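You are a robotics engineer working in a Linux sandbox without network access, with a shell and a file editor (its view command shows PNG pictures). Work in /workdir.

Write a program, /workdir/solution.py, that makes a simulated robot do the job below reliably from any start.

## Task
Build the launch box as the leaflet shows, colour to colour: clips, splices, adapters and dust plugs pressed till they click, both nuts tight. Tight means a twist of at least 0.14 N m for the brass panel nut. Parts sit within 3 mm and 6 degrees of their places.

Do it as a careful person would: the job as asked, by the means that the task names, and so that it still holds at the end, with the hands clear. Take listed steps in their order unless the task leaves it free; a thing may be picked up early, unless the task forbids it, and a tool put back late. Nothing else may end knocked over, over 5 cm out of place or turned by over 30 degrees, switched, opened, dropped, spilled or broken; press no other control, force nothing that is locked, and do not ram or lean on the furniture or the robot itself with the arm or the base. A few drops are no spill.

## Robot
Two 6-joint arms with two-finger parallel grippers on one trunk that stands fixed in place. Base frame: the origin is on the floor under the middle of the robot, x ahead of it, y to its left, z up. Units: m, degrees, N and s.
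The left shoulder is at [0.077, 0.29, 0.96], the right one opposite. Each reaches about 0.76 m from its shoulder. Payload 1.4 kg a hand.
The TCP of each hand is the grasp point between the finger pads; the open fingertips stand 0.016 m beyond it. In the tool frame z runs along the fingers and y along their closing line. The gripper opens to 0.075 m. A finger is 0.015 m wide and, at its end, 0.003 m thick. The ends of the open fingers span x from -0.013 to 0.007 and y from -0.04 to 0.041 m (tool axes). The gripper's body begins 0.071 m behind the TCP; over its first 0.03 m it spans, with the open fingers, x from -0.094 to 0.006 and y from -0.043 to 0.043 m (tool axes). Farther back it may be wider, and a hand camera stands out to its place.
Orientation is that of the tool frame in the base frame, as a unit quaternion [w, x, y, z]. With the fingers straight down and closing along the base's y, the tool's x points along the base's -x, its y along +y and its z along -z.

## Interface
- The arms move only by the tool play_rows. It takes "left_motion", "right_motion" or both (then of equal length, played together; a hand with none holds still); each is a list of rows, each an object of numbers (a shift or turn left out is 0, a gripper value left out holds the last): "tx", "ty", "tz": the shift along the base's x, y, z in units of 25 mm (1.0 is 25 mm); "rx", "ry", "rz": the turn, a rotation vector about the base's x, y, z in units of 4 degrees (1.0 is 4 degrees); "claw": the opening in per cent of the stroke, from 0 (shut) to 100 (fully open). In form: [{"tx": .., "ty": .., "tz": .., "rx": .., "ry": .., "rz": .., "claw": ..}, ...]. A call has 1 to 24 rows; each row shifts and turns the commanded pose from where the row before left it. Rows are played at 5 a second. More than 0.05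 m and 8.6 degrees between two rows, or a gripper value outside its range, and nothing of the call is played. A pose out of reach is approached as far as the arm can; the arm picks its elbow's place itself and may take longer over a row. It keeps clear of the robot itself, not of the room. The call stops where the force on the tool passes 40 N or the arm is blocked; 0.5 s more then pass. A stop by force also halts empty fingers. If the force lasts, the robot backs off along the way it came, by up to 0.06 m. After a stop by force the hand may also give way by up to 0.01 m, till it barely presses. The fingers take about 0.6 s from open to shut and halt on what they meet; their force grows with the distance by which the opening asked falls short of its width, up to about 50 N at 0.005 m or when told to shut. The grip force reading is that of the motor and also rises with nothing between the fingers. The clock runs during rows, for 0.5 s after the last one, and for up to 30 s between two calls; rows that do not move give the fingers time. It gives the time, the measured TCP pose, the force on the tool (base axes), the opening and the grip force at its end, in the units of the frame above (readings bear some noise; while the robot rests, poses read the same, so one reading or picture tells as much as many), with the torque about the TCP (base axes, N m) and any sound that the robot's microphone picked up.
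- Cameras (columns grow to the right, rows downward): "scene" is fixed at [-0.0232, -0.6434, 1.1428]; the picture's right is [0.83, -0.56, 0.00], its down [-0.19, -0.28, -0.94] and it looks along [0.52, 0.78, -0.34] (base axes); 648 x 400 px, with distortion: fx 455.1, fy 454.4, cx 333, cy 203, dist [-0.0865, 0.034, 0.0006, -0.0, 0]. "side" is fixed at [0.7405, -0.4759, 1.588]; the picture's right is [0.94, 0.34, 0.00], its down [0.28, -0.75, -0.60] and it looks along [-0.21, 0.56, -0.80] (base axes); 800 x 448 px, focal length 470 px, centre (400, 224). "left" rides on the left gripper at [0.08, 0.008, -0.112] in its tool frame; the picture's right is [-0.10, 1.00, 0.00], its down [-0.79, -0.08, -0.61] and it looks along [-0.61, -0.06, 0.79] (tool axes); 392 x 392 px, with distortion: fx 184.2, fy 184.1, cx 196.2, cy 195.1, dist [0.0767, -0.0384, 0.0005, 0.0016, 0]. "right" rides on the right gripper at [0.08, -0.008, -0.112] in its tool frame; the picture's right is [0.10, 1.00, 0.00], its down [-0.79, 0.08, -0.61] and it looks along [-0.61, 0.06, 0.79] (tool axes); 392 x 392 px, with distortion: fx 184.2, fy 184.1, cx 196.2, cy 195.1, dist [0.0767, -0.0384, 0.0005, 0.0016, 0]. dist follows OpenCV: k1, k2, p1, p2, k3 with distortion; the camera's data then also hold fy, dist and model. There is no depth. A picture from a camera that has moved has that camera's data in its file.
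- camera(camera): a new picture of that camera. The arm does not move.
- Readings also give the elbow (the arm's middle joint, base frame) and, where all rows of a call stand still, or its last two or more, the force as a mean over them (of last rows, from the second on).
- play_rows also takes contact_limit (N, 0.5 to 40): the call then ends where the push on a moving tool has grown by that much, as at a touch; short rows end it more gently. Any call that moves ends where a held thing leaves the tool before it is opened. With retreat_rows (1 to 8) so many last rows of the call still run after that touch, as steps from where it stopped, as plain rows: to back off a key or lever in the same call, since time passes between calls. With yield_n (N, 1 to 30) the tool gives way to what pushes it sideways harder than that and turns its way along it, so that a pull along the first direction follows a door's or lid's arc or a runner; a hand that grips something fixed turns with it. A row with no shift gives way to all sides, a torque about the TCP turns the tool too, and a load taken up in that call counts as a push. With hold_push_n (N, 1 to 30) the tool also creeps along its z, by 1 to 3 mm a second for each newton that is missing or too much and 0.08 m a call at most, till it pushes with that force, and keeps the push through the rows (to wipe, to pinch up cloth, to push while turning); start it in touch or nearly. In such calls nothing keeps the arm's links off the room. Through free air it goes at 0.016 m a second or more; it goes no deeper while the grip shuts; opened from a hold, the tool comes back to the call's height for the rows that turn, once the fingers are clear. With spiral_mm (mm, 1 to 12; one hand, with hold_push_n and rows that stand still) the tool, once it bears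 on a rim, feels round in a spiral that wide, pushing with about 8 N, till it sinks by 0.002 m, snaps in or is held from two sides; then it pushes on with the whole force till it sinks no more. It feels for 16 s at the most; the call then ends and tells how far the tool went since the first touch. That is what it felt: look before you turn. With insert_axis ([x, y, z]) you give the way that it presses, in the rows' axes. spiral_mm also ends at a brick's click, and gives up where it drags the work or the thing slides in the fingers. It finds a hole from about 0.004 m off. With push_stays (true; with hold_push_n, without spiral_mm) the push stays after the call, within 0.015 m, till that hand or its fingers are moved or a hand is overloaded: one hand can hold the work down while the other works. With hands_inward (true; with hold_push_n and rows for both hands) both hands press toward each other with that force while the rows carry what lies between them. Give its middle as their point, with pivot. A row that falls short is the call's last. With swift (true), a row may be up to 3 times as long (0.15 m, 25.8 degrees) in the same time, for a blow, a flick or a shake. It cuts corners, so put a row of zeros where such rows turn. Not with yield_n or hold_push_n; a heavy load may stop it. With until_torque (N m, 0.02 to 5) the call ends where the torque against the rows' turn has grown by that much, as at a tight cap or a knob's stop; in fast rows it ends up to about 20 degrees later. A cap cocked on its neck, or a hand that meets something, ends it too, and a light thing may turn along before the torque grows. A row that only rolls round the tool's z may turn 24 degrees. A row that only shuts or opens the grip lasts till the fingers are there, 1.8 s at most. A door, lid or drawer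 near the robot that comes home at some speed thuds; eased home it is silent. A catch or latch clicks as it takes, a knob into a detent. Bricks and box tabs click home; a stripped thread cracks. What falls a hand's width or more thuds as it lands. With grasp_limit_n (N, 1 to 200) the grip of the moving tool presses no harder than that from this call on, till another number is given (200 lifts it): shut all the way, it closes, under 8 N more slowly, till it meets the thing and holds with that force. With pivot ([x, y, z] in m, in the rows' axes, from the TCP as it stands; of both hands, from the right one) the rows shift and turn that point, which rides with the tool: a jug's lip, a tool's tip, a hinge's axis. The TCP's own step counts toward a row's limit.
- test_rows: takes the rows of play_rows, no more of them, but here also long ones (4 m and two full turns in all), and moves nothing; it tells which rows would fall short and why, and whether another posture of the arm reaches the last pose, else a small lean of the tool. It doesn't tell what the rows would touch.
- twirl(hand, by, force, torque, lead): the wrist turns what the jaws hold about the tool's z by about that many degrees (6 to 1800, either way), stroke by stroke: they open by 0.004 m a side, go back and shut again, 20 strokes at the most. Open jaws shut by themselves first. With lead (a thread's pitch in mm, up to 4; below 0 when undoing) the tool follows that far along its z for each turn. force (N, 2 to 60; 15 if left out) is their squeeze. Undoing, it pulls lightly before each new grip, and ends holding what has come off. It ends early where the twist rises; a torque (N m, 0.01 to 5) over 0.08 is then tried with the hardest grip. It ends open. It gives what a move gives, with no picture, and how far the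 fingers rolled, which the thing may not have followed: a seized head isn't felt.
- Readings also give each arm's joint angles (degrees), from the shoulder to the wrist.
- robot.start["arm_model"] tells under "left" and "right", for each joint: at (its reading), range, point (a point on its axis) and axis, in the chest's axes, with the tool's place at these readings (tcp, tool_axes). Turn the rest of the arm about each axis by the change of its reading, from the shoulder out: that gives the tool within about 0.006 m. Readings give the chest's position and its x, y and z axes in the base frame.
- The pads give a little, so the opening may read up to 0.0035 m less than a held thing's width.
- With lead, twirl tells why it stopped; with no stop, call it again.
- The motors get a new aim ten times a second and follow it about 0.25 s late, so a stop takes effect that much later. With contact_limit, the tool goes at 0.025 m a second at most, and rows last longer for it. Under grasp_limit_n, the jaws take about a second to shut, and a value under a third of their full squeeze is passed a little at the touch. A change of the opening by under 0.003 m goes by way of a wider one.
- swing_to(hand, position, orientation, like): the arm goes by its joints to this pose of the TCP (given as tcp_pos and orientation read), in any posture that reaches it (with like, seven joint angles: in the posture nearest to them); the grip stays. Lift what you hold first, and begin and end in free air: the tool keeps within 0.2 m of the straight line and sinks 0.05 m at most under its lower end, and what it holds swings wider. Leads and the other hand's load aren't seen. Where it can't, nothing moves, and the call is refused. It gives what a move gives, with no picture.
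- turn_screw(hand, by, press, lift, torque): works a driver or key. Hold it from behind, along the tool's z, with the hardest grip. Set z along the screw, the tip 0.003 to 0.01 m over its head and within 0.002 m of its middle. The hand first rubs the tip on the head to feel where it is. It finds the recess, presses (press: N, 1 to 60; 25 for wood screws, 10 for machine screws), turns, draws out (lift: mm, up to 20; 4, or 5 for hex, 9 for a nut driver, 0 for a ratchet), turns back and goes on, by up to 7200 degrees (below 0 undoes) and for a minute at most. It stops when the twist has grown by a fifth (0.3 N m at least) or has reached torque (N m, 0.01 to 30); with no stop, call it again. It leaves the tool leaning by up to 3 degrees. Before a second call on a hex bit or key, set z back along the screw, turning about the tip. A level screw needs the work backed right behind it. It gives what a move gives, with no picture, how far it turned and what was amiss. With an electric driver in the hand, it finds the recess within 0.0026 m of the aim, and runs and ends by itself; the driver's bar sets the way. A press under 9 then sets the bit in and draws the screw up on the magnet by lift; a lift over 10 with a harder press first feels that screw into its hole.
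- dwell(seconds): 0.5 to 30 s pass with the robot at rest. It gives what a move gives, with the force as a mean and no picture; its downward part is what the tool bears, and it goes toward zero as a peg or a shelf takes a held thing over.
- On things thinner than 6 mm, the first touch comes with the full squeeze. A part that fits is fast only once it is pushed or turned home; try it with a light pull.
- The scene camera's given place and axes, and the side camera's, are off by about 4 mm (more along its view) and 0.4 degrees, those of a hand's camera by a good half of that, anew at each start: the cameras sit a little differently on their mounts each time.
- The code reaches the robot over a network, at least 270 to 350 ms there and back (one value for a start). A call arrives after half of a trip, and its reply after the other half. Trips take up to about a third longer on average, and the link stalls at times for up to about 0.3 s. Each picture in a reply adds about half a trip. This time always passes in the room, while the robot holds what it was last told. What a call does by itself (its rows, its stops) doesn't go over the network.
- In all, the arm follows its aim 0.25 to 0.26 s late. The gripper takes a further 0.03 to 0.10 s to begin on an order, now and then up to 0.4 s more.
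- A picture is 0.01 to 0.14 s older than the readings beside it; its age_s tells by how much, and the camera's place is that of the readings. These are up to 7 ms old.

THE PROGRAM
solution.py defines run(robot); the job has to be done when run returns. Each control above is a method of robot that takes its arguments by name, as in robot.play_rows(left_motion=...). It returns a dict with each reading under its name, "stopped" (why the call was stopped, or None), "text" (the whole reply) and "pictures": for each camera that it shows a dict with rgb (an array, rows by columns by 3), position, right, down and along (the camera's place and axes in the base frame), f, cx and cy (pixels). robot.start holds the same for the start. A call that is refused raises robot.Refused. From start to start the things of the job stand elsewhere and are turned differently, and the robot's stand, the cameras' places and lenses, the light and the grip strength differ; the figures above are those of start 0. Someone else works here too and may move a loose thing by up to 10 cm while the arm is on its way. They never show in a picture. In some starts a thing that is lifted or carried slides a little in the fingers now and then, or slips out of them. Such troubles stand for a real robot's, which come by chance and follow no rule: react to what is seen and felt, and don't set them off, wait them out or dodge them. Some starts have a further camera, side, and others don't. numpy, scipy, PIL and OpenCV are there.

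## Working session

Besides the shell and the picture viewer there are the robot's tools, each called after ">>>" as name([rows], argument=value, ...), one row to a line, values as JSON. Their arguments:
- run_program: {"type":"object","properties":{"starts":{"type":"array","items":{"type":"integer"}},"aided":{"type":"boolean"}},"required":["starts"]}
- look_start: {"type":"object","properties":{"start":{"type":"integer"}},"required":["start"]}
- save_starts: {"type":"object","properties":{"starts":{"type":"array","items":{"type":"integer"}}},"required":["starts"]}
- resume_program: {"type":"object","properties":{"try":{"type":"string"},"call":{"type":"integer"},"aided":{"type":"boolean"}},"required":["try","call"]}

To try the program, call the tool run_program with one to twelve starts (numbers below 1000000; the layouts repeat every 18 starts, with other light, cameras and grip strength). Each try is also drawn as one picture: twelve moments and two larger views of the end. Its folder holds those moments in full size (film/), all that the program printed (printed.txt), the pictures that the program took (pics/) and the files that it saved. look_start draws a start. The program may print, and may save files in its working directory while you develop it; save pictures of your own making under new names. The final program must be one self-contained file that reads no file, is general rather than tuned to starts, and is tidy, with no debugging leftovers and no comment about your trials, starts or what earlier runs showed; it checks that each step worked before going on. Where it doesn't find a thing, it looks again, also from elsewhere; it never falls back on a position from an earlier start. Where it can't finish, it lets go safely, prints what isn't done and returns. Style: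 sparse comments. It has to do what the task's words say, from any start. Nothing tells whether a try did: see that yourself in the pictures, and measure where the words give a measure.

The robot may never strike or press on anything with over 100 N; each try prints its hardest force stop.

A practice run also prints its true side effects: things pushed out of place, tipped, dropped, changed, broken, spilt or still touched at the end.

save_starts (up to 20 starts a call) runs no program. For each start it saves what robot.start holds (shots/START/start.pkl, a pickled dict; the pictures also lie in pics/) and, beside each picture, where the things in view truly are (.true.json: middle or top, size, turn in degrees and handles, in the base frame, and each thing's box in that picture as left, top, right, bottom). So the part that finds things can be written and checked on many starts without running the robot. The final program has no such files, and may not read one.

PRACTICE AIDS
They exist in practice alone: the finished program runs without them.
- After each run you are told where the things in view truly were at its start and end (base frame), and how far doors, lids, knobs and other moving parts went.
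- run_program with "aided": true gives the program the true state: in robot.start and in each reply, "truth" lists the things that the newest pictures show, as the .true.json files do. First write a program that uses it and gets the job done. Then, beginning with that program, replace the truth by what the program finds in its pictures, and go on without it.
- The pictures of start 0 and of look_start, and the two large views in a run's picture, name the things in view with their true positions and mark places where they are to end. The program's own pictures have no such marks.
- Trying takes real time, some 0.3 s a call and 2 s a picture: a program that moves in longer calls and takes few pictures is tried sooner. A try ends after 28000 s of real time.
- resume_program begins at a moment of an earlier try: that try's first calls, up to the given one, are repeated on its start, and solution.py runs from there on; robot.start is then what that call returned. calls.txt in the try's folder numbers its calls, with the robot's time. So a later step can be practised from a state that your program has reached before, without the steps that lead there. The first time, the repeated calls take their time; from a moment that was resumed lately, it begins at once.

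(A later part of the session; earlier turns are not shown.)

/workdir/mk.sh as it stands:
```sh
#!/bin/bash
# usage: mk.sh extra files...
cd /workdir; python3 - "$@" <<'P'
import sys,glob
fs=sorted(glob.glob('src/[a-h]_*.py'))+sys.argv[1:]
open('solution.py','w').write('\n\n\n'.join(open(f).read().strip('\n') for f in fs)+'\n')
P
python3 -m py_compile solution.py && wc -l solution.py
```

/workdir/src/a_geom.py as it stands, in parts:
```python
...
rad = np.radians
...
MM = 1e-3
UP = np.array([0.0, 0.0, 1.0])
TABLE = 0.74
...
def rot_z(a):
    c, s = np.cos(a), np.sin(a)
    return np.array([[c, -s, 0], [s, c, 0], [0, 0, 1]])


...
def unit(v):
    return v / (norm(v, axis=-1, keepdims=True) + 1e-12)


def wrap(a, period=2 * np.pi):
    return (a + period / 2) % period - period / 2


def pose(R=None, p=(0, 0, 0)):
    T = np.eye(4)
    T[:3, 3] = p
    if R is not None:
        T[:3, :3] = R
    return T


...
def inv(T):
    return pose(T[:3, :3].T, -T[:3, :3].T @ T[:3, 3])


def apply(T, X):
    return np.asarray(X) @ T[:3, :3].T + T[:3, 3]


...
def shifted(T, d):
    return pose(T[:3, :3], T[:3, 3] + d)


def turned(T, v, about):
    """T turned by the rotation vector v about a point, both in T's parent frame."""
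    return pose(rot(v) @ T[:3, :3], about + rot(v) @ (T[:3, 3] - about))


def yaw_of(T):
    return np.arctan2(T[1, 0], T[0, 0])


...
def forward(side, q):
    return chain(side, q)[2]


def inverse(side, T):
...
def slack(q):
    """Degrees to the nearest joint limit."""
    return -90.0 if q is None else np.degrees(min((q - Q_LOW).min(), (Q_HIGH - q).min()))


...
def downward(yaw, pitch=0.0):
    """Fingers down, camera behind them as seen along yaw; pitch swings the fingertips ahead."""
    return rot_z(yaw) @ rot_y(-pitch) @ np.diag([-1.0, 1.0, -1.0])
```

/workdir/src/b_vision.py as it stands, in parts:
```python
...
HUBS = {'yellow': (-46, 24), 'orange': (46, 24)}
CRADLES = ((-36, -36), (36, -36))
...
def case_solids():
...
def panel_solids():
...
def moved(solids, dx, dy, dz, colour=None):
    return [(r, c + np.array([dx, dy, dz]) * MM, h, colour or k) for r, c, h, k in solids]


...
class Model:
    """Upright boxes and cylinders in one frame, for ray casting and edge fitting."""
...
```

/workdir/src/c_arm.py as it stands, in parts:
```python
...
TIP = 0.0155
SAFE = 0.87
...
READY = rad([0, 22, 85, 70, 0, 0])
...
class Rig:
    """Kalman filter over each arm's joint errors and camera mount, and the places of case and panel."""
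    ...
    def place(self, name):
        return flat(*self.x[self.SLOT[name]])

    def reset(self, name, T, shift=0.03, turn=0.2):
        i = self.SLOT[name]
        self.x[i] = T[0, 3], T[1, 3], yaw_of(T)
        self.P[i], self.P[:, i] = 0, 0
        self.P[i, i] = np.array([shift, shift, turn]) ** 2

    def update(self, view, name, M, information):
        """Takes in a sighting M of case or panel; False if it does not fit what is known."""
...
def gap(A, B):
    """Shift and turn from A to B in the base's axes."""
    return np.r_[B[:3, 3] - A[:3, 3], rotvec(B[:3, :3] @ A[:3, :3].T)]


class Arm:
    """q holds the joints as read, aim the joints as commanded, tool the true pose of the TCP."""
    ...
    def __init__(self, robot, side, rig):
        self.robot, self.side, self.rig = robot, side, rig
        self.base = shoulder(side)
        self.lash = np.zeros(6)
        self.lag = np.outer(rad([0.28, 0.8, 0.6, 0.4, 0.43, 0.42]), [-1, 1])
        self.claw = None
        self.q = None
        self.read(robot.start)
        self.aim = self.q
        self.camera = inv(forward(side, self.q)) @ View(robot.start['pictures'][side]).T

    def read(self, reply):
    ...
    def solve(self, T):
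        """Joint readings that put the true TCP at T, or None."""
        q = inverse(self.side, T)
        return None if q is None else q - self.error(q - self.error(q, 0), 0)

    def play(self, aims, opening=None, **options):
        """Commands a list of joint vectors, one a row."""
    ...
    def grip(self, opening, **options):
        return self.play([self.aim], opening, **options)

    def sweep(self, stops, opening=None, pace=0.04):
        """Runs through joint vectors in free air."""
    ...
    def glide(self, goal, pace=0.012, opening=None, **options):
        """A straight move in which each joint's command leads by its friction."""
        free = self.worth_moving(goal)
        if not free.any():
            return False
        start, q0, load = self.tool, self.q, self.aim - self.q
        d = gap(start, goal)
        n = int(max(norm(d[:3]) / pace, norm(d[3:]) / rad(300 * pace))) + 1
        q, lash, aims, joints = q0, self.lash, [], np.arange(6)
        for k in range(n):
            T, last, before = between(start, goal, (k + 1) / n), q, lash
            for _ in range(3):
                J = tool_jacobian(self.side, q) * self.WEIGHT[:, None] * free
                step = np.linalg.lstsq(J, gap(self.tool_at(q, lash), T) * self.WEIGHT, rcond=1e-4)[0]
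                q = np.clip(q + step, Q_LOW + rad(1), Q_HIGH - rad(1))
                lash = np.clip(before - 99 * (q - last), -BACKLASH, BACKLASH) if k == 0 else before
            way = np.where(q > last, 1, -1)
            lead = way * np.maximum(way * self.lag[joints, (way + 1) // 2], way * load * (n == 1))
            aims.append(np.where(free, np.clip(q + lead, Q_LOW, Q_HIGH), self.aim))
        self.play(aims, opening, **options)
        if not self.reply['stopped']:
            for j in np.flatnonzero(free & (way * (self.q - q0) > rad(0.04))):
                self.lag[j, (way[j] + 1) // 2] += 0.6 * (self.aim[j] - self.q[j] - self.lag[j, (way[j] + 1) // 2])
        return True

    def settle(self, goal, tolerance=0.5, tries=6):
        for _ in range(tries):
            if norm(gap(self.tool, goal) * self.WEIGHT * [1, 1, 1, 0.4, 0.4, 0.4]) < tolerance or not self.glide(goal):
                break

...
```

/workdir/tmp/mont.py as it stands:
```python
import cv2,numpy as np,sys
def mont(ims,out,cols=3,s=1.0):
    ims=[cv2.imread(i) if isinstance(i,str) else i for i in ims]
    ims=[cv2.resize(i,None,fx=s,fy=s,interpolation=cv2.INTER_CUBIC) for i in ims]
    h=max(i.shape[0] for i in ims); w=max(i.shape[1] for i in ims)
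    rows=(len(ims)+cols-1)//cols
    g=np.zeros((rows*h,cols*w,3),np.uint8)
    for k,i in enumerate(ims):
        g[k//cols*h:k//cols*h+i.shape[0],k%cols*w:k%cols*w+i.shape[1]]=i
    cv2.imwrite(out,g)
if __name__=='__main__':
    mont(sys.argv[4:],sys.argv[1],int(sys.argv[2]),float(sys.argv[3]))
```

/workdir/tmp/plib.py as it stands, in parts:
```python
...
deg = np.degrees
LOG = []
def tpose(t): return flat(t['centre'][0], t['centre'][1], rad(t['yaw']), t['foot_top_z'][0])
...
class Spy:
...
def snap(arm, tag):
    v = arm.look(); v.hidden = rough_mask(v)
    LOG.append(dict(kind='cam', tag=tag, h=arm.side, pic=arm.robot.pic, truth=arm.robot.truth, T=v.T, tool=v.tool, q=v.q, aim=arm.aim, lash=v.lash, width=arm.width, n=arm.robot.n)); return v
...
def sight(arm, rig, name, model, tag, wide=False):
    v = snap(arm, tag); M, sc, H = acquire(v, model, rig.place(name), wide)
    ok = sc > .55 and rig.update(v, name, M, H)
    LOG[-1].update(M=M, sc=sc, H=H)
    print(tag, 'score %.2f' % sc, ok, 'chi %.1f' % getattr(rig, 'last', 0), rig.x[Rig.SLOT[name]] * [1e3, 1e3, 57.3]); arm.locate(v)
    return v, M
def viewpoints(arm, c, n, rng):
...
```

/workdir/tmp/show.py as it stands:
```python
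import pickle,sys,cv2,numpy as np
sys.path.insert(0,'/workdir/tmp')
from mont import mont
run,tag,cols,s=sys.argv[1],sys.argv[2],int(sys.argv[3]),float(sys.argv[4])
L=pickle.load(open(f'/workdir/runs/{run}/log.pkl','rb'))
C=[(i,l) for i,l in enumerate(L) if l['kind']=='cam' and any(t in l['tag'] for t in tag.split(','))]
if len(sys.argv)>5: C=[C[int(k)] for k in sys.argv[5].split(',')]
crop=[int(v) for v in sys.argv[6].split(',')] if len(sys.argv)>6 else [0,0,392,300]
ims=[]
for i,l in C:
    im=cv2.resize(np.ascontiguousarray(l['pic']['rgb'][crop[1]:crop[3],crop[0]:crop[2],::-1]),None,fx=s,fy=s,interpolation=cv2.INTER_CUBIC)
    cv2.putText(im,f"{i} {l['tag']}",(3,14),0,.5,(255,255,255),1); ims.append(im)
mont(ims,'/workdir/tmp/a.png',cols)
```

>>> run_program(starts=[0,15], aided=true)

```text
start 0: the program ran to its end; ended at 208 s after 195 calls; force stops 0; side effects: none; picture: runs/006_start0/film.png
truly, at the start (base frame, m): launch case middle [0.587, 0.083, 0.769], turned -80.0 degrees; yellow launch spool middle [0.39, 0.32, 0.753], turned 154.0 degrees; orange launch spool middle [0.405, 0.473, 0.753], turned -49.0 degrees; port panel middle [0.585, 0.349, 0.754], turned -135.0 degrees; hub clip middle [0.38, 0.238, 0.746], turned 68.0 degrees; hub clip middle [0.39, 0.155, 0.746], turned -101.0 degrees; mechanical splice middle [0.399, -0.186, 0.743], turned 56.0 degrees; mechanical splice middle [0.444, 0.084, 0.743], turned 27.0 degrees; brass panel nut middle [0.469, -0.077, 0.749], turned -30.0 degrees; brass panel nut middle [0.392, -0.131, 0.749], turned -114.0 degrees; blue panel adapter middle [0.708, -0.075, 0.753], turned 51.0 degrees; blue dust plug middle [0.393, 0.051, 0.75], turned -171.0 degrees; green panel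 adapter middle [0.471, 0.137, 0.753], turned 31.0 degrees; green dust plug middle [0.417, -0.323, 0.75], turned 64.0 degrees; beige panel adapter middle [0.7, 0.007, 0.753], turned 86.0 degrees; beige dust plug middle [0.655, -0.247, 0.75], turned 67.0 degrees
truly, at the end (base frame, m): launch case middle [0.587, 0.083, 0.769], turned -80.0 degrees; yellow launch spool middle [0.39, 0.32, 0.753], turned 154.0 degrees; orange launch spool middle [0.405, 0.473, 0.753], turned -49.0 degrees; port panel middle [0.585, 0.349, 0.754], turned -135.0 degrees; hub clip middle [0.38, 0.238, 0.746], turned 68.0 degrees; hub clip middle [0.39, 0.155, 0.746], turned -101.0 degrees; mechanical splice middle [0.399, -0.186, 0.743], turned 56.0 degrees; mechanical splice middle [0.444, 0.084, 0.743], turned 27.0 degrees; brass panel nut middle [0.469, -0.077, 0.749], turned -30.0 degrees; brass panel nut middle [0.392, -0.131, 0.749], turned -114.0 degrees; blue panel adapter middle [0.708, -0.075, 0.753], turned 51.0 degrees; blue dust plug middle [0.393, 0.051, 0.75], turned -171.0 degrees; green panel adapter middle [0.471, 0.137, 0.753], turned 31.0 degrees; green dust plug middle [0.417, -0.323, 0.75], turned 64.0 degrees; beige panel adapter middle [0.7, 0.007, 0.753], turned 86.0 degrees; beige dust plug middle [0.655, -0.247, 0.75], turned 67.0 degrees
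-0.8|0.7) 24(1.0 0.0 0.5|0.6) 24(-0.4 0.4 1.0|0.7) 2456(-1.0 0.2 -1.5|1.1) 25(0.9 -0.2 -0.7|0.9) 4(1.0 -0.2 1.2|1.0) 24(1.5 -0.2 1.1|0.9)
    [-0.28 -0.71 -0.87 -0.02 -0.27 -0.34  0.29  0.66  0.28  0.56  0.23  0.29]
12346(-0.3 -1.5 -1.7|0.3) 2456(-0.9 0.1 -2.1|0.8) 26(-0.1 0.2 0.5|0.9) 2456(-0.4 0.6 1.0|1.0) 246(-0.0 0.1 -0.4|0.8) 245(-0.5 -0.1 -1.4|1.1) 26(-0.7 0.0 -1.1|1.1) 25(0.4 -0.1 0.7|0.9) 26(-0.7 0.6 0.3|1.1) 45(-0.5 -0.0 0.3|1.3) 4(-0.3 0.0 -0.0|1.3) 4(0.2 -0.1 -0.1|1.3) 245(-0.5 -0.0 -0.5|1.6)
    [-0.13 -0.89 -0.87 -0.26 -0.29 -0.18  0.29  0.5   0.34  0.68  0.3   0.28]
23456(1.5 1.0 -0.2|1.2) 456(-2.5 1.3 -0.9|1.5) 245(-0.2 0.1 -1.1|0.8) 2456(-0.9 -0.1 -0.6|0.9) 2456(0.3 0.3 -0.9|0.6) 245(0.4 -0.5 2.0|0.4) 25(0.7 -0.2 -0.2|0.6) 4(0.3 -0.2 -0.5|0.6) 6(0.3 0.1 -0.4|0.8) 256(-1.3 0.8 0.2|1.2) 456(-0.1 -0.0 2.0|0.8) 24(1.5 -0.4 0.9|0.8) 24(-0.2 -0.1 -1.7|1.0)
    [-0.13 -0.93 -0.87  0.15 -0.11 -0.41  0.29  0.58  0.72  0.55  0.44  0.14]
123456(-2.2 0.2 -1.9|0.4) 245(-1.4 0.3 -3.1|0.2) 245(0.1 -0.0 1.9|0.7) 24(-0.5 -0.4 1.1|0.3) 245(-1.2 0.3 -2.5|0.3) 2456(1.6 -0.4 1.7|0.4) 245(-0.7 0.1 -0.8|0.5) 24(-0.4 0.1 -0.7|0.4) 2(0.1 0.1 -0.7|0.3) 245(-0.4 0.1 2.0|0.2) 24(-0.0 0.4 1.0|0.2) 245(-1.0 -0.2 -2.8|0.5) 245(0.6 0.2 0.4|0.3)
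    [-0.13 -1.   -0.87 -0.25 -0.07 -0.44  0.32  0.35  0.46  0.48  0.51  0.19]
23456(0.0 0.0 0.2|0.4) 6(-0.8 -0.1 -1.4|0.4) 25(0.2 0.0 0.6|0.5) 24(1.4 -0.0 0.9|0.5) 246(-1.1 0.4 -2.1|0.5) 24(-1.3 0.3 0.4|0.8) 46(-0.2 0.5 -0.4|0.6) 456(1.1 -1.0 -1.1|0.5) 245(0.0 -0.6 1.1|0.6) 2456(-0.1 -0.5 0.7|0.2) 5(-0.9 1.0 -1.0|0.7) 245(-0.4 0.1 0.1|0.4) 246(1.2 -0.7 0.7|0.2)
    [-0.13 -0.91 -0.87 -0.05 -0.23 -0.35  0.32  0.77  0.35  0.42  0.53  0.36]
swing 1.3000000000000114 [ 0.34  0.78 -0.86  0.51  0.25  0.71] time: 206.3
left_tcp_pos: [0.3901, 0.2985, 0.8838]
left_orientation: [-0.016, 0.029, 0.999, -0.008]
left_force: [-5.4, -0.5, -2.8]
left_torque: [0.03, -0.01, 0.11]
left_grip_width: 0.075
left_grip_force: 0.0
left_joint angles: [0.2, 27.1, 0.0, 93.4, 61.4, 89.1, -3.1]
left_elbow: [0.2001, 0.2991, 1.1951]
right_tcp_pos: [0.3199, -0.5157, 0.951]
right_orientation: [0.024, 0.343, 0.939, -0.01]
right_force: [-0.2, -0.5, -0.9]
right_torque: [0.0, 0.01, 0.01]
right_grip_width: 0.075
right_grip_force: 0.1
right_joint angles: [-39.7, 21.6, 0.0, 84.9, 70.5, 90.1, 0.5]
right_elbow: [0.1499, -0.3751, 1.2051]
chest position: [-0.0001, 0.0001, 0.96]
chest axes: [[1.0, 0.0, 0.0], [0.0, 1.0, 0.0], [0.0, 0.0, 1.0]]
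[ 0.16  0.79 -0.83  0.47  0.26  0.41]

start 15: the program ran to its end; ended at 155 s after 116 calls; force stops 0; side effects: none; picture: runs/006_start15/film.png
truly, at the start (base frame, m): launch case middle [0.505, 0.21, 0.769], turned -90.0 degrees; yellow launch spool middle [0.364, 0.502, 0.753], turned 94.0 degrees; orange launch spool middle [0.427, 0.421, 0.753], turned -104.0 degrees; port panel middle [0.583, 0.519, 0.754], turned 86.0 degrees; hub clip middle [0.612, 0.353, 0.746], turned 66.0 degrees; hub clip middle [0.628, 0.209, 0.746], turned 122.0 degrees; mechanical splice middle [0.319, 0.253, 0.743], turned -99.0 degrees; mechanical splice middle [0.402, 0.301, 0.743], turned 118.0 degrees; brass panel nut middle [0.663, -0.111, 0.749], turned 24.0 degrees; brass panel nut middle [0.611, 0.102, 0.749], turned -66.0 degrees; blue panel adapter middle [0.394, -0.157, 0.753], turned -127.0 degrees; blue dust plug middle [0.618, 0.295, 0.75], turned 28.0 degrees; green panel adapter middle [0.37, 0.232, 0.753], turned -18.0 degrees; green dust plug middle [0.372, -0.055, 0.75], turned 126.0 degrees; beige panel adapter middle [0.5, -0.031, 0.759], turned 1.0 degrees; beige dust plug middle [0.567, 0.368, 0.75], turned -141.0 degrees
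truly, at the end (base frame, m): launch case middle [0.505, 0.21, 0.769], turned -90.0 degrees; yellow launch spool middle [0.364, 0.502, 0.753], turned 94.0 degrees; orange launch spool middle [0.427, 0.421, 0.753], turned -104.0 degrees; port panel middle [0.583, 0.519, 0.754], turned 86.0 degrees; hub clip middle [0.612, 0.353, 0.746], turned 66.0 degrees; hub clip middle [0.628, 0.209, 0.746], turned 122.0 degrees; mechanical splice middle [0.319, 0.253, 0.743], turned -99.0 degrees; mechanical splice middle [0.402, 0.301, 0.743], turned 118.0 degrees; brass panel nut middle [0.663, -0.111, 0.749], turned 24.0 degrees; brass panel nut middle [0.611, 0.102, 0.749], turned -66.0 degrees; blue dust plug middle [0.618, 0.295, 0.75], turned 28.0 degrees; green panel adapter middle [0.37, 0.232, 0.753], turned -18.0 degrees; green dust plug middle [0.372, -0.055, 0.75], turned 126.0 degrees; beige panel adapter middle [0.5, -0.031, 0.759], turned 1.0 degrees; beige dust plug middle [0.567, 0.368, 0.75], turned -141.0 degrees; teal panel adapter middle [0.381, -0.107, 0.753], turned -39.0 degrees
4(0.0 0.6 -1.1|1.2) 245(-0.1 0.5 -0.2|1.2) 45(1.1 -1.0 0.6|0.6) 45(0.0 -0.7 0.4|1.0) 5(0.5 0.3 0.5|1.3) 25(-0.1 -0.1 -0.1|1.2) 24(-0.6 0.0 0.2|1.3)
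    [-0.28 -1.07 -0.6  -0.08 -0.35 -0.23  0.28  0.47  0.7   0.2   0.26  0.41]
23456(-1.3 -0.5 -0.7|1.0) 2456(-2.5 0.9 -1.9|1.5) 245(0.6 0.5 0.7|1.4) 245(0.8 -0.3 3.7|1.1) 26(-1.9 -0.5 -4.2|0.9) 4(-1.4 -0.8 -0.0|0.9) 45(0.0 0.1 -0.6|1.0) 6(-0.1 0.0 -0.7|1.0) (-0.1 0.0 -0.7|1.0) 45(0.3 -0.3 -0.7|1.2) 46(0.1 0.3 -0.1|1.3) 5(0.8 0.2 -0.4|1.2) 245(2.1 -0.6 2.3|1.1)
    [-0.28 -0.99 -0.6   0.08 -0.2  -0.27  0.28  0.97  0.6   0.09  0.27  0.32]
23456(-3.2 -0.6 -2.5|1.1) 2456(-1.3 -0.4 -1.8|0.3) 245(0.1 0.5 1.9|0.6) 245(-1.5 -0.8 -0.2|0.5) 45(-1.2 -0.2 -2.6|0.4) 245(1.2 -0.2 -0.9|0.2) 246(0.6 0.6 0.1|0.1) 45(0.8 -0.1 0.5|0.2) 4(0.8 -0.1 0.6|0.3) 56(-0.6 -0.3 0.7|0.3) 246(0.1 0.2 0.1|0.3) 5(0.2 0.2 -0.1|0.3) 246(-1.5 -0.0 -1.5|1.0)
    [-0.28 -0.86 -0.6  -0.22 -0.35 -0.11  0.28  0.55  0.56  0.18  0.24  0.33]
12346(-1.4 -0.8 -0.4|0.2) 45(-1.9 0.3 -1.9|0.5) 245(0.8 0.5 0.5|0.7) 245(0.1 -0.6 -0.3|0.1) 5(0.5 0.3 -0.7|0.2) 245(-1.0 -0.5 -0.8|0.9) 245(0.9 0.1 -0.9|0.4) 24(0.5 0.6 0.9|0.4) 25(0.8 0.0 0.3|0.3) 45(-0.4 -0.4 -1.3|0.6) 25(-0.6 0.1 -1.0|0.6) 256(1.8 0.5 1.3|0.4) 25(-1.0 -0.2 -1.1|0.8)
    [-0.28 -0.87 -0.6  -0.2  -0.42 -0.11  0.34  0.57  0.37  0.25  0.22  0.46]
23456(-0.8 -1.2 -0.0|0.9) 5(-0.2 0.1 -0.5|0.4) 46(-0.2 0.1 -1.5|0.2) 246(0.0 -0.1 0.1|0.3) (0.0 -0.1 0.1|0.3) 24(1.1 -0.7 0.7|0.3) 4(0.2 0.1 -0.5|0.6) 46(0.4 0.2 -0.5|0.6) 5(-0.3 -0.1 -0.9|0.8) 45(-0.6 0.2 -1.3|0.7) 2(1.2 -0.2 1.6|0.5) 2456(-0.7 0.2 0.5|0.6) 24(-2.0 0.9 -2.2|1.5)
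    [-0.28 -0.82 -0.6  -0.13 -0.36 -0.3   0.34  0.58  0.46  0.46  0.23  0.6 ]
swing 1.700000000000017 [ 0.29  0.47 -0.59  0.51  0.17 -0.47] time: 153.3
left_tcp_pos: [0.412, 0.3019, 0.8812]
left_orientation: [0.027, -0.016, 0.999, 0.011]
left_force: [-1.0, -1.3, -1.3]
left_torque: [0.05, -0.03, -0.06]
left_grip_width: 0.0749
left_grip_force: 0.0
left_joint angles: [0.1, 27.3, 0.0, 92.9, 56.8, 91.3, 1.9]
left_elbow: [0.2009, 0.3001, 1.1951]
right_tcp_pos: [0.3207, -0.5179, 0.9506]
right_orientation: [0.024, 0.341, 0.94, -0.011]
right_force: [-1.0, 0.8, -0.3]
right_torque: [-0.02, 0.03, -0.01]
right_grip_width: 0.0749
right_grip_force: 0.0
right_joint angles: [-39.8, 22.0, 0.0, 84.4, 70.6, 90.2, 0.1]
right_elbow: [0.1509, -0.376, 1.2049]
chest position: [0.0001, 0.0001, 0.9599]
chest axes: [[1.0, 0.0001, 0.0], [-0.0001, 1.0, 0.0], [0.0, 0.0, 1.0]]
[ 0.12  0.45 -0.56  0.5   0.28 -0.52]
```

```bash
cd /workdir; head -52 runs/006_start0/printed.txt | cut -c1-170; head -14 runs/006_start15/printed.txt | cut -c1-200; sed -n 100,104p runs/006_start0/calls.txt | cut -c1-250
```

```text
[0.59 0.08] -80.0
cal score 0.90 True chi 1.8 [595.02  79.18 -84.06]
cal score 0.92 True chi 4.0 [598.54  83.14 -80.22]
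cal score 0.90 True chi 1.9 [598.41  83.09 -80.14]
cal score 0.81 True chi 4.0 [597.45  82.86 -80.02]
cal score 0.89 True chi 2.2 [596.9   82.34 -80.22]
cal score 0.88 True chi 1.1 [596.96  82.55 -80.14]
cal score 0.78 True chi 3.5 [596.94  82.34 -80.24]
cal score 0.78 True chi 1.7 [596.93  82.43 -80.17]
cal score 0.81 True chi 0.7 [596.76  82.41 -80.21]
[-0.11 -0.4   0.18 -2.52 -1.1  -3.81  0.    0.03  0.06  0.16 -0.    0.    0.    0.    0.    0.08  0.07  0.05] [ 1.22 -0.45 -0.77] [0.69 0.71 0.9 ]
0 0 [-0.33  0.33 -0.17] err [-0.09  0.14 -0.28  0.33  0.11  0.03] [-0.14 -1.09 -0.11]
0 3 [ 0.33  0.27 -0.17] err [-0.2   0.07 -0.05  0.06 -0.01 -0.04] [-0.54 -1.44 -0.33]
0 6 [ 0.94  0.26 -0.17] err [-0.19  0.11 -0.12  0.1   0.   -0.04] [-0.36 -1.48 -0.33]
0 5 [ 0.91  0.09 -0.17] err [-0.18  0.09 -0.05  0.01 -0.02 -0.03] [-0.33 -1.32 -0.42]
0 4 [ 0.77  0.03 -0.06] err [-0.01  0.11 -0.08  0.04  0.03  0.04] [ 0.1  -0.27 -0.46]
0 3 [ 0.7  -0.1   0.04] err [ 0.06  0.14 -0.17  0.15  0.02 -0.04] [ 0.33  0.3  -0.37]
0 2 [ 0.66 -0.26  0.09] err [ 0.11  0.13 -0.13  0.09  0.05 -0.05] [ 0.42  0.6  -0.47]
0 1 [ 0.52 -0.32  0.17] err [ 0.19  0.07 -0.06  0.03  0.09  0.05] [ 0.55  1.08 -0.32]
0 0 [ 0.43 -0.43  0.17] err [ 0.17  0.09 -0.06  0.02  0.04  0.  ] [ 0.56  1.09 -0.38]
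0 -1 [ 0.2  -0.4   0.17] err [ 0.16  0.12 -0.15  0.14  0.05  0.03] [ 0.56  0.95 -0.3 ]
0 -2 [-0.01 -0.39  0.17] err [ 0.06  0.08 -0.04  0.02 -0.07 -0.07] [ 0.24  0.68 -0.4 ]
0 -3 [-0.07 -0.53  0.17] err [ 0.03  0.05  0.03 -0.05 -0.12 -0.1 ] [ 0.07  0.65 -0.4 ]
0 -2 [-0.03 -0.37  0.12] err [-0.05  0.09  0.   -0.04 -0.17 -0.15] [-0.01  0.17 -0.48]
0 -1 [ 0.04 -0.24  0.07] err [-0.11  0.01  0.15 -0.17 -0.15 -0.1 ] [-0.42 -0.26 -0.51]
0 0 [ 0.12 -0.12 -0.04] err [-0.2   0.04  0.06 -0.07 -0.16 -0.08] [-0.52 -0.97 -0.37]
0 1 [ 0.16  0.04 -0.05] err [-0.2   0.06 -0.   -0.   -0.1  -0.05] [-0.51 -1.2  -0.34]
0 2 [ 0.17  0.23 -0.08] err [-0.15  0.05  0.01 -0.01  0.02  0.03] [-0.44 -1.17 -0.37]
0 3 [ 0.31  0.29 -0.17] err [-0.28  0.05  0.04 -0.06 -0.15 -0.06] [-0.71 -1.65 -0.38]
0 4 [ 0.58  0.22 -0.17] err [-0.08  0.12 -0.2   0.22  0.16  0.05] [-0.17 -1.15 -0.32]
4 0 [-0.06  0.06 -0.05] err [ 0.18  0.06 -0.13  0.17  0.13  0.02] [ 0.37  0.96 -0.19]
4 3 [ 0.22  0.38 -0.05] err [ 0.18  0.12 -0.14  0.11  0.03  0.04] [ 0.64  1.16 -0.37]
4 6 [ 0.7   0.5  -0.05] err [ 0.07  0.08 -0.06  0.06 -0.05 -0.06] [ 0.22  0.71 -0.32]
4 5 [ 0.7   0.3  -0.03] err [ 0.05  0.08 -0.07  0.08 -0.05 -0.06] [ 0.17  0.57 -0.29]
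4 4 [ 0.78  0.02 -0.04] err [ 0.03  0.13 -0.16  0.12 -0.   -0.05] [ 0.32  0.11 -0.26]
4 3 [ 0.72 -0.12 -0.04] err [ 0.07  0.09 -0.04 -0.03  0.05 -0.01] [ 0.32  0.29 -0.44]
4 2 [ 0.72 -0.32 -0.04] err [ 0.01  0.08 -0.05  0.    0.02 -0.01] [ 0.15 -0.06 -0.32]
4 1 [ 0.56 -0.36  0.05] err [ 0.03  0.09  0.   -0.04 -0.01 -0.04] [ 0.09  0.28 -0.59]
4 0 [ 0.56 -0.56  0.03] err [ 0.    0.1  -0.03 -0.02  0.04 -0.01] [ 0.05 -0.11 -0.59]
4 -1 [ 0.49 -0.69  0.02] err [ 0.03  0.07 -0.12  0.16  0.09 -0.01] [ 0.04  0.   -0.16]
4 -2 [-0.01 -0.39  0.05] err [ 0.12  0.09 -0.12  0.15  0.11  0.01] [ 0.26  0.6  -0.32]
4 -3 [-0.01 -0.59  0.04] err [ 0.05  0.08 -0.07  0.09 -0.   -0.05] [ 0.09  0.39 -0.36]
4 -2 [-0.01 -0.39  0.04] err [ 0.06  0.12 -0.17  0.19  0.02 -0.04] [ 0.22  0.34 -0.28]
4 -1 [ 0.01 -0.21 -0.03] err [ 0.08  0.08 -0.15  0.2   0.03  0.03] [ 0.21  0.53 -0.11]
4 0 [ 0.   -0.   -0.01] err [ 0.11  0.07 -0.1   0.14  0.02  0.03] [ 0.28  0.78 -0.19]
4 1 [ 0.    0.2  -0.01] err [ 0.11  0.08 -0.15  0.21  0.    0.04] [ 0.31  0.78 -0.09]
4 2 [ 0.47 -0.07 -0.05] err [-0.09  0.02  0.05 -0.05 -0.06 -0.07] [-0.34 -0.4  -0.34]
4 3 [ 0.46  0.14 -0.  ] err [-0.09  0.03  0.09 -0.12 -0.16 -0.12] [-0.28 -0.12 -0.45]
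4 4 [0.43 0.37 0.01] err [ 0.    0.08  0.04 -0.09 -0.16 -0.06] [ 0.1   0.46 -0.51]
1345(-1.8 0.3 -4.1|0.9) 2345(-1.6 1.9 -3.5|0.2) 345(2.5 -0.6 0.4|0.5) 345(1.3 -0.0 -0.0|0.4) 45(-3.3 0.8 -2.2|1.1) 245(-1.0 0.6 -0.5|0.7) 4(-0.9 0.9 -1.6|0.7) 245(0.5 0.2
    [-0.28 -0.81 -0.87  0.48 -0.23 -0.42  0.29  1.04  0.    0.3   0.24  0.42]
2345(1.5 -1.5 -1.6|0.9) 245(-0.5 0.0 -1.8|0.8) 25(-0.9 0.5 -0.6|0.9) 34(-0.6 0.4 1.8|0.5) 24(-2.3 1.2 -0.6|0.7) 24(0.2 0.7 -2.3|0.4) 245(0.3 -0.3 -0.1|0.5) 46(1.0 -0.7 2.
[0.51 0.21] -90.0
cal score 0.68 True chi 1.0 [503.68 209.1  -87.6 ]
cal score 0.83 True chi 3.8 [486.5  207.63 -90.84]
cal score 0.72 True chi 8.0 [493.53 210.16 -89.77]
cal score 0.89 True chi 6.5 [494.13 209.22 -89.7 ]
cal score 0.92 True chi 4.5 [493.19 206.92 -90.26]
cal score 0.86 True chi 5.7 [493.02 206.95 -90.24]
cal score 0.80 True chi 8.7 [492.96 205.96 -90.2 ]
cal score 0.72 True chi 4.9 [493.45 205.52 -90.22]
cal score 0.62 True chi 2.9 [493.19 205.1  -90.3 ]
[-0.21 -0.06 -0.41  1.83  1.14  2.34  0.   -0.    0.23  0.06 -0.1   0.    0.    0.    0.    0.2   0.04  0.05] [-4.48 -2.76  3.61] [0.65 0.64 0.86]
23456(-1.3 0.2 -1.5|1.5) 2456(0.3 -0.2 -0.8|1.2) 46(0.3 -0.5 0.3|1.1) 245(-1.0 0.1 -1.3|1.3) 245(-0.8 -0.7 -1.5|1.1) 246(-0.1 -0.4 1.2|0.9) 245(1.6 1.2 0.6|1.3) 45(-1.0 -0.3 -2.3|1.1) 24(0.4 0.1 -0.6|
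    [-0.28 -1.13 -0.6   0.08 -0.2  -0.38  0.28  0.93  0.25  0.24  0.22  0.32]
23456(0.1 -0.3 -0.9|0.7) 2456(-2.3 0.9 -0.7|0.9) 246(-0.3 0.2 0.7|0.5) 246(1.1 -0.6 -0.3|0.4) 45(0.6 -0.0 -0.6|0.5) 2456(-1.1 -0.0 -1.9|1.2) 245(0.2 -0.1 -0.7|0.7) (0.2 -0.1 -0.7|0.7) (0.2 -0.1 -0.7|0
100 96.6 s play_rows
101 97.7 s play_rows
102 98.8 s play_rows
103 99.8 s play_rows
104 100.8 s play_rows
```

```bash
cd /workdir; cat >> tmp/plib.py <<'E'
class Ctx: pass
def begin(robot, load=None):
    c = Ctx(); c.robot = Spy(robot); c.rig = Rig()
    if load:
        st = pickle.load(open(load, 'rb')); c.robot.start = dict(robot.start, pictures=st['pics']); c.robot.n = st['n']
    c.pics = c.robot.start['pictures']
    c.L, c.R = Arm(c.robot, 'left', c.rig), Arm(c.robot, 'right', c.rig); c.case = Model(case_solids()); c.top = Model(case_solids() + moved(panel_solids(), 0, 0, 47))
    c.T = c.robot.start.get('truth')
    if load:
        c.rig.x, c.rig.P = st['rig']; c.T = st['T']
        for a in (c.L, c.R): a.__dict__.update(st[a.side])
    return c
def keep(c, name):
    pickle.dump(dict(n=c.robot.n, pics=c.pics, T=c.T, rig=(c.rig.x, c.rig.P), **{a.side: {k: getattr(a, k) for k in ('aim', 'lag', 'lash', 'claw', 'camera')} for a in (c.L, c.R)}), open(name + '.pkl', 'wb'))
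    print('== saved', name, 'call', c.robot.n)
def thing(c, name, near=(.06, .3), fresh=False):
    return min((t for t in (c.robot.truth if fresh else c.T) if name in t['name']), key=lambda t: np.hypot(t['centre'][0] - near[0], t['centre'][1] - near[1]))
def tell(c, name, near):
    try:
        t = thing(c, name, near, True); C = tpose(thing(c, 'launch case', fresh=True))
        print('   truth', t['name'], 'in case', apply(inv(C), t['centre']) * 1e3, 'foot', round(t['foot_top_z'][0] * 1e3 - 740), 'yaw', t['yaw'], 'tilt', t['tilt'], 'case', C[:2, 3] * 1e3, deg(yaw_of(C)).round(1), {k: v for k, v in t.items() if k not in ('name', 'centre', 'size', 'yaw', 'tilt', 'box', 'foot_top_z')})
    except ValueError: print('   truth: not seen', name)
def above(a, G, z=SAFE):
    T = pose(G[:3, :3], [G[0, 3], G[1, 3], z])
    for t in range(0, 40, 2):
        d = unit(np.r_[(G[:3, 3] - a.base)[:2], 0]); q = a.solve(turned(T, np.cross(d, UP) * rad(t), T[:3, 3]))
        if slack(q) > 2: return q
    raise ValueError('unreachable')
def go(a, G, opening=None, h=.03):
    print('   slack', round(slack(a.solve(G)), 1), round(slack(a.solve(shifted(G, UP * h))), 1))
    a.sweep([above(a, a.tool), above(a, G), a.solve(shifted(G, UP * h))], opening)
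def err(a, G): e = gap(G, a.tool); return np.r_[e[:3] * 1e3, deg(e[3:])]
def pick(c, a, P, G, opening, force=200):
    go(a, G, opening, .04); a.glide(shifted(G, UP * .02)); a.glide(shifted(G, UP * .006)); a.settle(G, .7); snap(a, 'open')
    a.grip(0, grasp_limit_n=force); a.play([a.aim] * 2); H = inv(a.tool) @ P; H[1, 3] = 0
    print('picked', err(a, G), 'width', a.width, 'grip', a.reply[a.side + '_grip_force']); snap(a, 'shut')
    a.glide(shifted(a.tool, UP * .04)); return H
def resync(a):
    T = forward(a.side, a.q); qq = Rotation.from_matrix(T[:3, :3]).as_quat()
    a.read(a.robot.swing_to(hand=a.side, position=T[:3, 3].tolist(), orientation=[qq[3], *qq[:3]])); a.aim = inverse(a.side, T)
def raw(a, rows, **kw):
    a.read(a.robot.play_rows(**{a.side + '_motion': rows}, **kw)); return a.reply
def insert(c, a, H, seat, model, tag, h0, push=12, spiral=3, off=(0, 0, 0), opening=None):
    G = c.rig.place('case') @ seat @ inv(H); go(a, G, None, h0 + .025); a.glide(shifted(G, UP * (h0 + .012)))
    c.rig.reset('case', c.rig.place('case'), .005, .03); v, M = sight(a, c.rig, 'case', model, tag)
    G = shifted(v.T @ M @ seat @ inv(H), np.array(off) * MM); a.glide(shifted(G, UP * (h0 + .006))); a.settle(shifted(G, UP * (h0 + .002)), .6); snap(a, tag)
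    print(tag, 'before', err(a, G), a.force); t0 = a.reply['time']
    raw(a, [{}] * 5, hold_push_n=push, **({'spiral_mm': spiral} if spiral else {}))
    print(tag, 'after', err(a, G), a.force, 'dt %.1f' % (a.reply['time'] - t0), 'w', a.width); snap(a, tag); return G
def leave(a, opening, G):
    raw(a, [{'claw': opening / .00075}]); print('  opened', err(a, G)); raw(a, [{'tz': .8}] * 3); print('  up', err(a, G), 'aim off', deg(a.aim - a.q)); resync(a); snap(a, 'left')
def grasp_pose(P, yaw, tip, pitch=0):
    R = downward(yaw, pitch); return pose(R, P[:3, 3] + UP * tip - R[:, 2] * TIP)
def seat_at(x, y, z, yaw=0): return pose(rot_z(rad(yaw)), np.array([x, y, z]) * MM)
E
cat > tmp/p2.py <<'E'
def run(robot):
    c = begin(robot); L, R, rig = c.L, c.R, c.rig; rng = np.random.default_rng(0)
    W = tpose(thing(c, 'launch case')); rig.reset('case', W, .0005, .005)
    try:
        R.sweep([READY + rad([-40, 0, 0, 0, 0, 0])])
        for q in viewpoints(L, W[:3, 3], 10, rng):
            L.sweep([q]); sight(L, rig, 'case', c.case, 'cal', True)
        print(deg(rig.x[:18]), rig.x[18:21] * 1e3); keep(c, 'cal')
        for colour, yaw in (('yellow', 70), ('orange', -80)):
            P = tpose(thing(c, colour + ' launch')); H = pick(c, L, P, grasp_pose(P, rad(20), .017), .075, 20)
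            y = rad(yaw) - yaw_of(rig.place('case')) - rad(20) + yaw_of(P)
            G = insert(c, L, H, seat_at(*HUBS[colour], 3, deg(y)), c.case, 'spool', .025, 6, 0)
            leave(L, .066, G); tell(c, colour + ' launch', G[:2, 3])
        keep(c, 'spools')
        for k, (name, off) in enumerate((((.402, .301), 0), ((.319, .253), 1.5))):
            P = tpose(thing(c, 'splice', name)); yaw = wrap(yaw_of(P), np.pi); H = pick(c, L, P, grasp_pose(P, yaw, .0012), .02, 30)
            y = rad((-90, 90)[k]) - yaw_of(rig.place('case')) - yaw + yaw_of(P)
            G = insert(c, L, H, seat_at(*CRADLES[k], 14.2, deg(y)), c.case, 'splice', .0055, 15, 3 * k, (off, 0, 0))
            leave(L, .014, G); tell(c, 'splice', G[:2, 3])
        keep(c, 'splices')
    finally:
        pickle.dump(LOG, open('log.pkl', 'wb'))
E
./mk.sh tmp/plib.py tmp/p2.py
```

```text
872 solution.py
```

>>> run_program(starts=[15], aided=true)

```text
start 15: the program crashed; ended at 126 s after 87 calls; force stops 0; side effects: launch case is still touched; picture: runs/007_start15/film.png
truly, at the start (base frame, m): launch case middle [0.505, 0.21, 0.769], turned -90.0 degrees; yellow launch spool middle [0.364, 0.502, 0.753], turned 94.0 degrees; orange launch spool middle [0.427, 0.421, 0.753], turned -104.0 degrees; port panel middle [0.583, 0.519, 0.754], turned 86.0 degrees; hub clip middle [0.612, 0.353, 0.746], turned 66.0 degrees; hub clip middle [0.628, 0.209, 0.746], turned 122.0 degrees; mechanical splice middle [0.319, 0.253, 0.743], turned -99.0 degrees; mechanical splice middle [0.402, 0.301, 0.743], turned 118.0 degrees; brass panel nut middle [0.663, -0.111, 0.749], turned 24.0 degrees; brass panel nut middle [0.611, 0.102, 0.749], turned -66.0 degrees;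 blue panel adapter middle [0.394, -0.157, 0.753], turned -127.0 degrees; blue dust plug middle [0.618, 0.295, 0.75], turned 28.0 degrees; green panel adapter middle [0.37, 0.232, 0.753], turned -18.0 degrees; green dust plug middle [0.372, -0.055, 0.75], turned 126.0 degrees; beige panel adapter middle [0.5, -0.031, 0.759], turned 1.0 degrees; beige dust plug middle [0.567, 0.368, 0.75], turned -141.0 degrees
truly, at the end (base frame, m): launch case middle [0.505, 0.211, 0.769], turned -90.0 degrees; yellow launch spool middle [0.327, 0.458, 0.753], turned 94.0 degrees; orange launch spool middle [0.529, 0.164, 0.757], turned 158.0 degrees; port panel middle [0.583, 0.519, 0.754], turned 86.0 degrees; hub clip middle [0.612, 0.353, 0.746], turned 66.0 degrees; hub clip middle [0.628, 0.209, 0.746], turned 122.0 degrees; mechanical splice middle [0.319, 0.253, 0.743], turned -99.0 degrees; mechanical splice middle [0.402, 0.301, 0.743], turned 118.0 degrees; brass panel nut middle [0.663, -0.111, 0.749], turned 24.0 degrees; brass panel nut middle [0.611, 0.102, 0.749], turned -66.0 degrees; blue panel adapter middle [0.394, -0.157, 0.753], turned -127.0 degrees; blue dust plug middle [0.618, 0.295, 0.75], turned 28.0 degrees; green panel adapter middle [0.37, 0.232, 0.753], turned -18.0 degrees; green dust plug middle [0.372, -0.055, 0.75], turned 126.0 degrees; beige panel adapter middle [0.5, -0.031, 0.759], turned 1.0 degrees; beige dust plug middle [0.567, 0.368, 0.75], turned -141.0 degrees
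icked [-1.19 -0.02 -2.15  0.58  1.08 -0.33] width 0.0 grip 9.9
   slack 31.8 23.5
spool score 0.81 True chi 5.9 [501.28 210.91 -89.6 ]
spool before [-0.06 -0.39 26.81 -0.22  0.37  0.16] [ 9.3 -0.1 -1.7]
spool after [ 6.07 -0.23 22.96 -0.16 -1.34  0.15] [2.6 1.1 1.1] dt 2.4 w 0.0
  opened [-0.46  0.75 22.65  0.17  0.18  0.09]
  up [ 2.66  0.77 69.71  0.17 -0.25  0.  ] aim off [-0.15  0.97  6.18 -8.13  0.12 -0.41]
   truth yellow launch spool in case [-248. -178.   13.] foot 0 yaw 94.0 tilt 0 case [505. 210.] -90.0 {}
   slack 44.8 38.0
picked [-1.25  1.12  0.16  0.72  0.77 -0.3 ] width 0.0543 grip 20.3
   slack 28.8 20.0
spool score 0.63 True chi 3.5 [501.26 208.92 -89.73]
spool before [ 2.59  0.82 40.9  -0.89 -0.92  0.02] [-8.6  3.6 -2.3]
spool after [ 7.28 -0.94 39.32 -1.29 -2.    0.11] [ 1.2 -0.8  1.4] dt 2.4 w 0.0543
  opened [ 7.54 -1.04 38.97 -1.31 -2.07  0.1 ]
  up [ 4.54  0.13 87.59 -1.   -1.25  0.02] aim off [-0.07 -0.29  9.1  -9.38 -0.55 -0.41]
   truth orange launch spool in case [47. 24. 17.] foot 4 yaw 158.0 tilt 0 case [504. 211.] -90.0 {}
== saved spools call 73
   slack 57.5 50.1
picked [-5.86  1.03  1.52  0.76  1.62 -0.24] width 0.0 grip 0.0
Traceback (most recent call last):
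  File "solution.py", line 866, in run
    P = tpose(thing(c, 'splice', name)); yaw = wrap(yaw_of(P), np.pi); H = pick(c, L, P, grasp_pose(P, yaw, .0012), .02, 30)
                                                                           ~~~~^^^^^^^^^^^^^^^^^^^^^^^^^^^^^^^^^^^^^^^^^^^^^
  File "solution.py", line 831, in pick
    a.glide(shifted(a.tool, UP * .04)); return H
    ~~~~~~~^^^^^^^^^^^^^^^^^^^^^^^^^^^
  File "solution.py", line 724, in glide
    self.play(aims, opening, **options)
    ~~~~~~~~~^^^^^^^^^^^^^^^^^^^^^^^^^^
  File "solution.py", line 672, in play
    self.read(self.robot.play_rows(**{self.side + '_motion': rows}, **options))
              ~~~~~~~~~~~~~~~~~~~~^^^^^^^^^^^^^^^^^^^^^^^^^^^^^^^^^^^^^^^^^^^^
  File "solution.py", line 759, in call
    r = getattr(s.r, name)(**kw); s.n += 1
Refused: row 1 steps farther than a row can; nothing moved
```

```bash
cd /workdir; sed -n 11,18p runs/007_start15/printed.txt | cut -c1-220; python3 tmp/show.py 007_start15 open,shut,spool,left 5 1.0
```

```text
[ 0.51  2.34 -2.24  2.37  1.02  2.44  0.   -0.1   0.13  0.41 -0.81  0.    0.    0.    0.    0.2   0.01  0.05] [-4.16 -3.14  4.11]
== saved cal call 21
   slack 48.4 41.4
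picked [-1.19 -0.02 -2.15  0.58  1.08 -0.33] width 0.0 grip 9.9
   slack 31.8 23.5
spool score 0.81 True chi 5.9 [501.28 210.91 -89.6 ]
spool before [-0.06 -0.39 26.81 -0.22  0.37  0.16] [ 9.3 -0.1 -1.7]
spool after [ 6.07 -0.23 22.96 -0.16 -1.34  0.15] [2.6 1.1 1.1] dt 2.4 w 0.0
```

View /workdir/tmp/a.png

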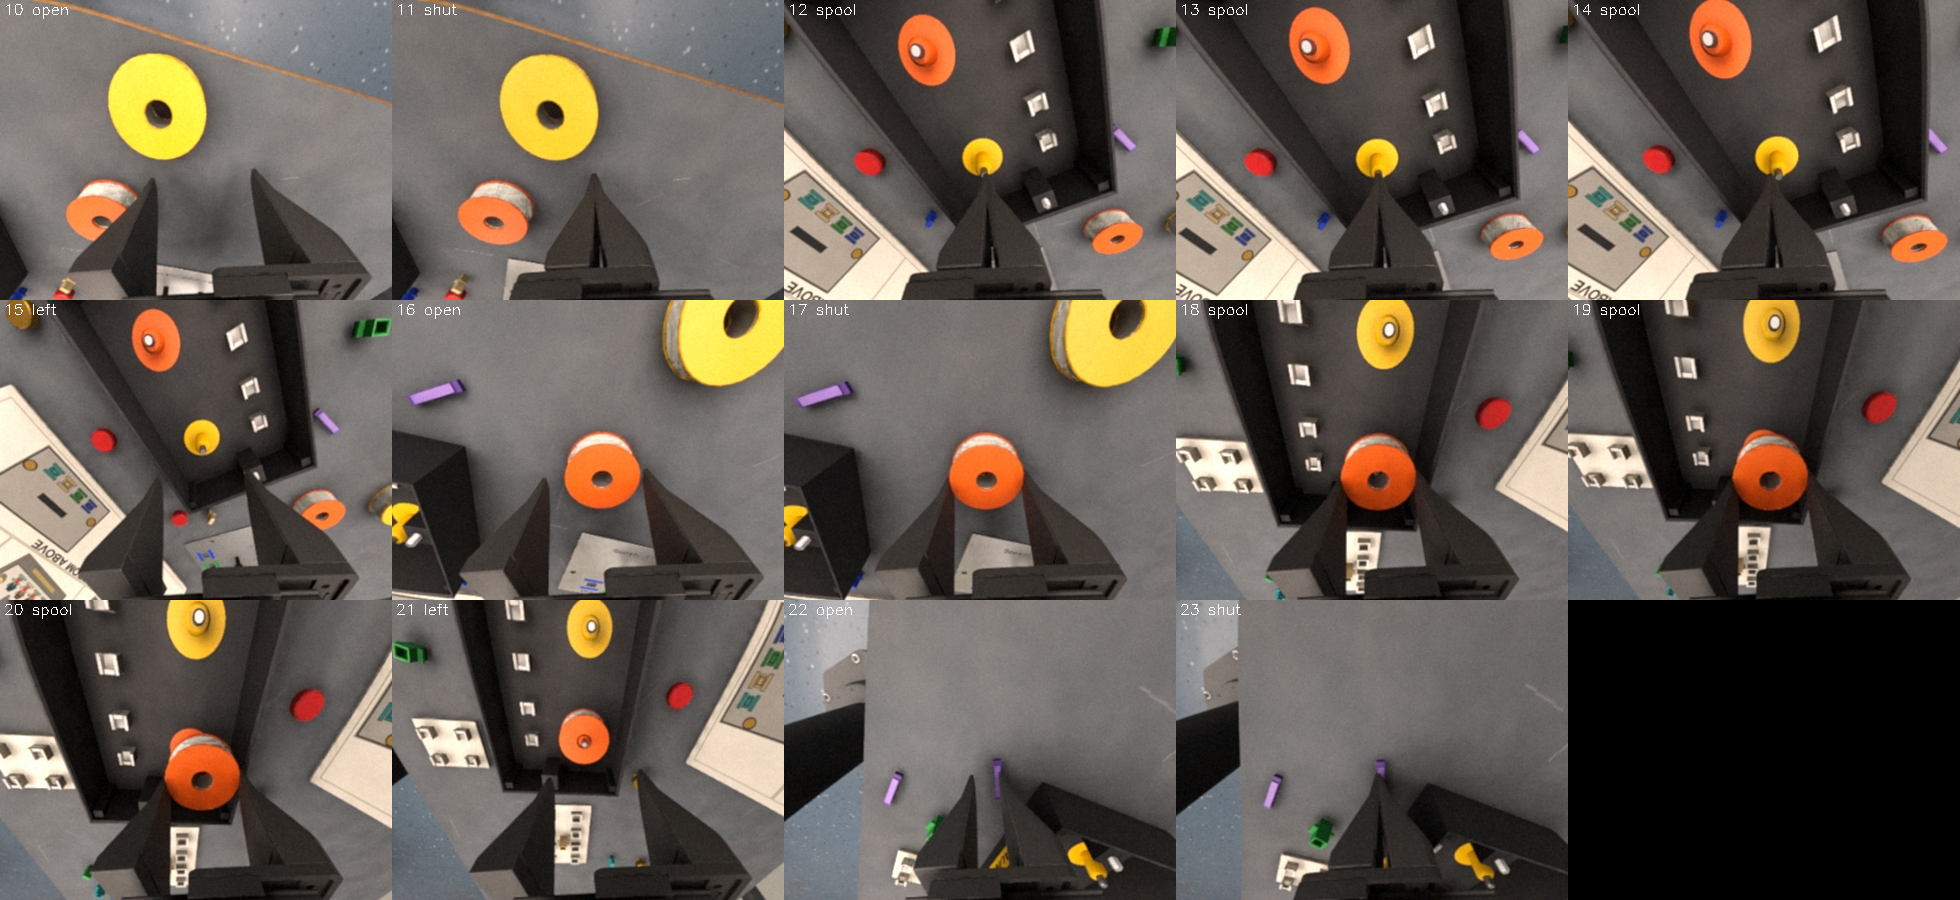

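```bash
cd /workdir; python3 - <<'E'
s=open('src/c_arm.py').read()
s=s.replace("""        self.lag = np.outer(rad([0.28, 0.8, 0.6, 0.4, 0.43, 0.42]), [-1, 1])
""","""        self.lag = np.outer(FRICTION, [-1, 1])
""").replace("""                self.lag[j, (way[j] + 1) // 2] += 0.6 * (self.aim[j] - self.q[j] - self.lag[j, (way[j] + 1) // 2])
""","""                seen = way[j] * np.clip(way[j] * (self.aim[j] - self.q[j]), 0.2 * FRICTION[j], 1.6 * FRICTION[j])
                self.lag[j, (way[j] + 1) // 2] += 0.3 * (seen - self.lag[j, (way[j] + 1) // 2])
""").replace("READY =","FRICTION = rad([0.28, 0.8, 0.65, 0.36, 0.36, 0.36])\nREADY =")
open('src/c_arm.py','w').write(s)
E
cat > tmp/p3.py <<'E'
def run(robot):
    c = begin(robot, '/workdir/runs/007_start15/cal.pkl'); L, R, rig = c.L, c.R, c.rig
    def say(tag): print('%-14s' % tag, 'pos', err(L, G), 'F', L.force, 'aim-q', deg(L.aim - L.q), 't', L.reply['time'])
    try:
        G = pose(downward(0), [.36, .37, TABLE + TIP])
        for test in 'ABCDEF':
            go(L, G, 0, .05); L.glide(shifted(G, UP * .02)); L.settle(shifted(G, UP * (.015 if test in 'ABC' else .003)), .6); say(test + ' start')
            if test in 'AB':
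                for n in (3, 5, 10): raw(L, [{}] * n, hold_push_n=6 if test == 'A' else 15); say('push %d' % n)
                raw(L, [{}] * 2); say('still')
            if test == 'C':
                raw(L, [{'tz': -.2}] * 6, contact_limit=4); say('contact'); raw(L, [{}] * 2); say('still')
            if test == 'D':
                for k in range(6): raw(L, [{'tz': -.12}, {}, {}]); say('over %d' % (3 * k + 3))
                raw(L, [{'tz': .72}]); say('back')
            if test == 'E':
                raw(L, [{}] * 5, hold_push_n=15, spiral_mm=3); say('spiral'); raw(L, [{}] * 2); say('still')
            if test == 'F':
                raw(L, [{}] * 8, hold_push_n=15, push_stays=True); say('stays'); raw(L, [{}] * 2); say('still'); L.read(c.robot.dwell(seconds=1)); say('dwell')
            raw(L, [{'tz': .6}] * 2); say('up 30'); raw(L, [{'tz': -.3}] * 2); say('down 15'); raw(L, [{'tz': .3}] * 2); say('up 15')
            resync(L); say('resync'); L.play([L.aim + rad([2, -2, -2, 2, 2, 2])]); say('+--+++'); L.play([L.aim - rad([4, -1, -1, 4, 4, 4]) * [1, 2, 2, 1, 1, 1]]); say('-++---')
    finally:
        pickle.dump(LOG, open('log.pkl', 'wb'))
E
./mk.sh tmp/plib.py tmp/p3.py
```

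```text
875 solution.py
```

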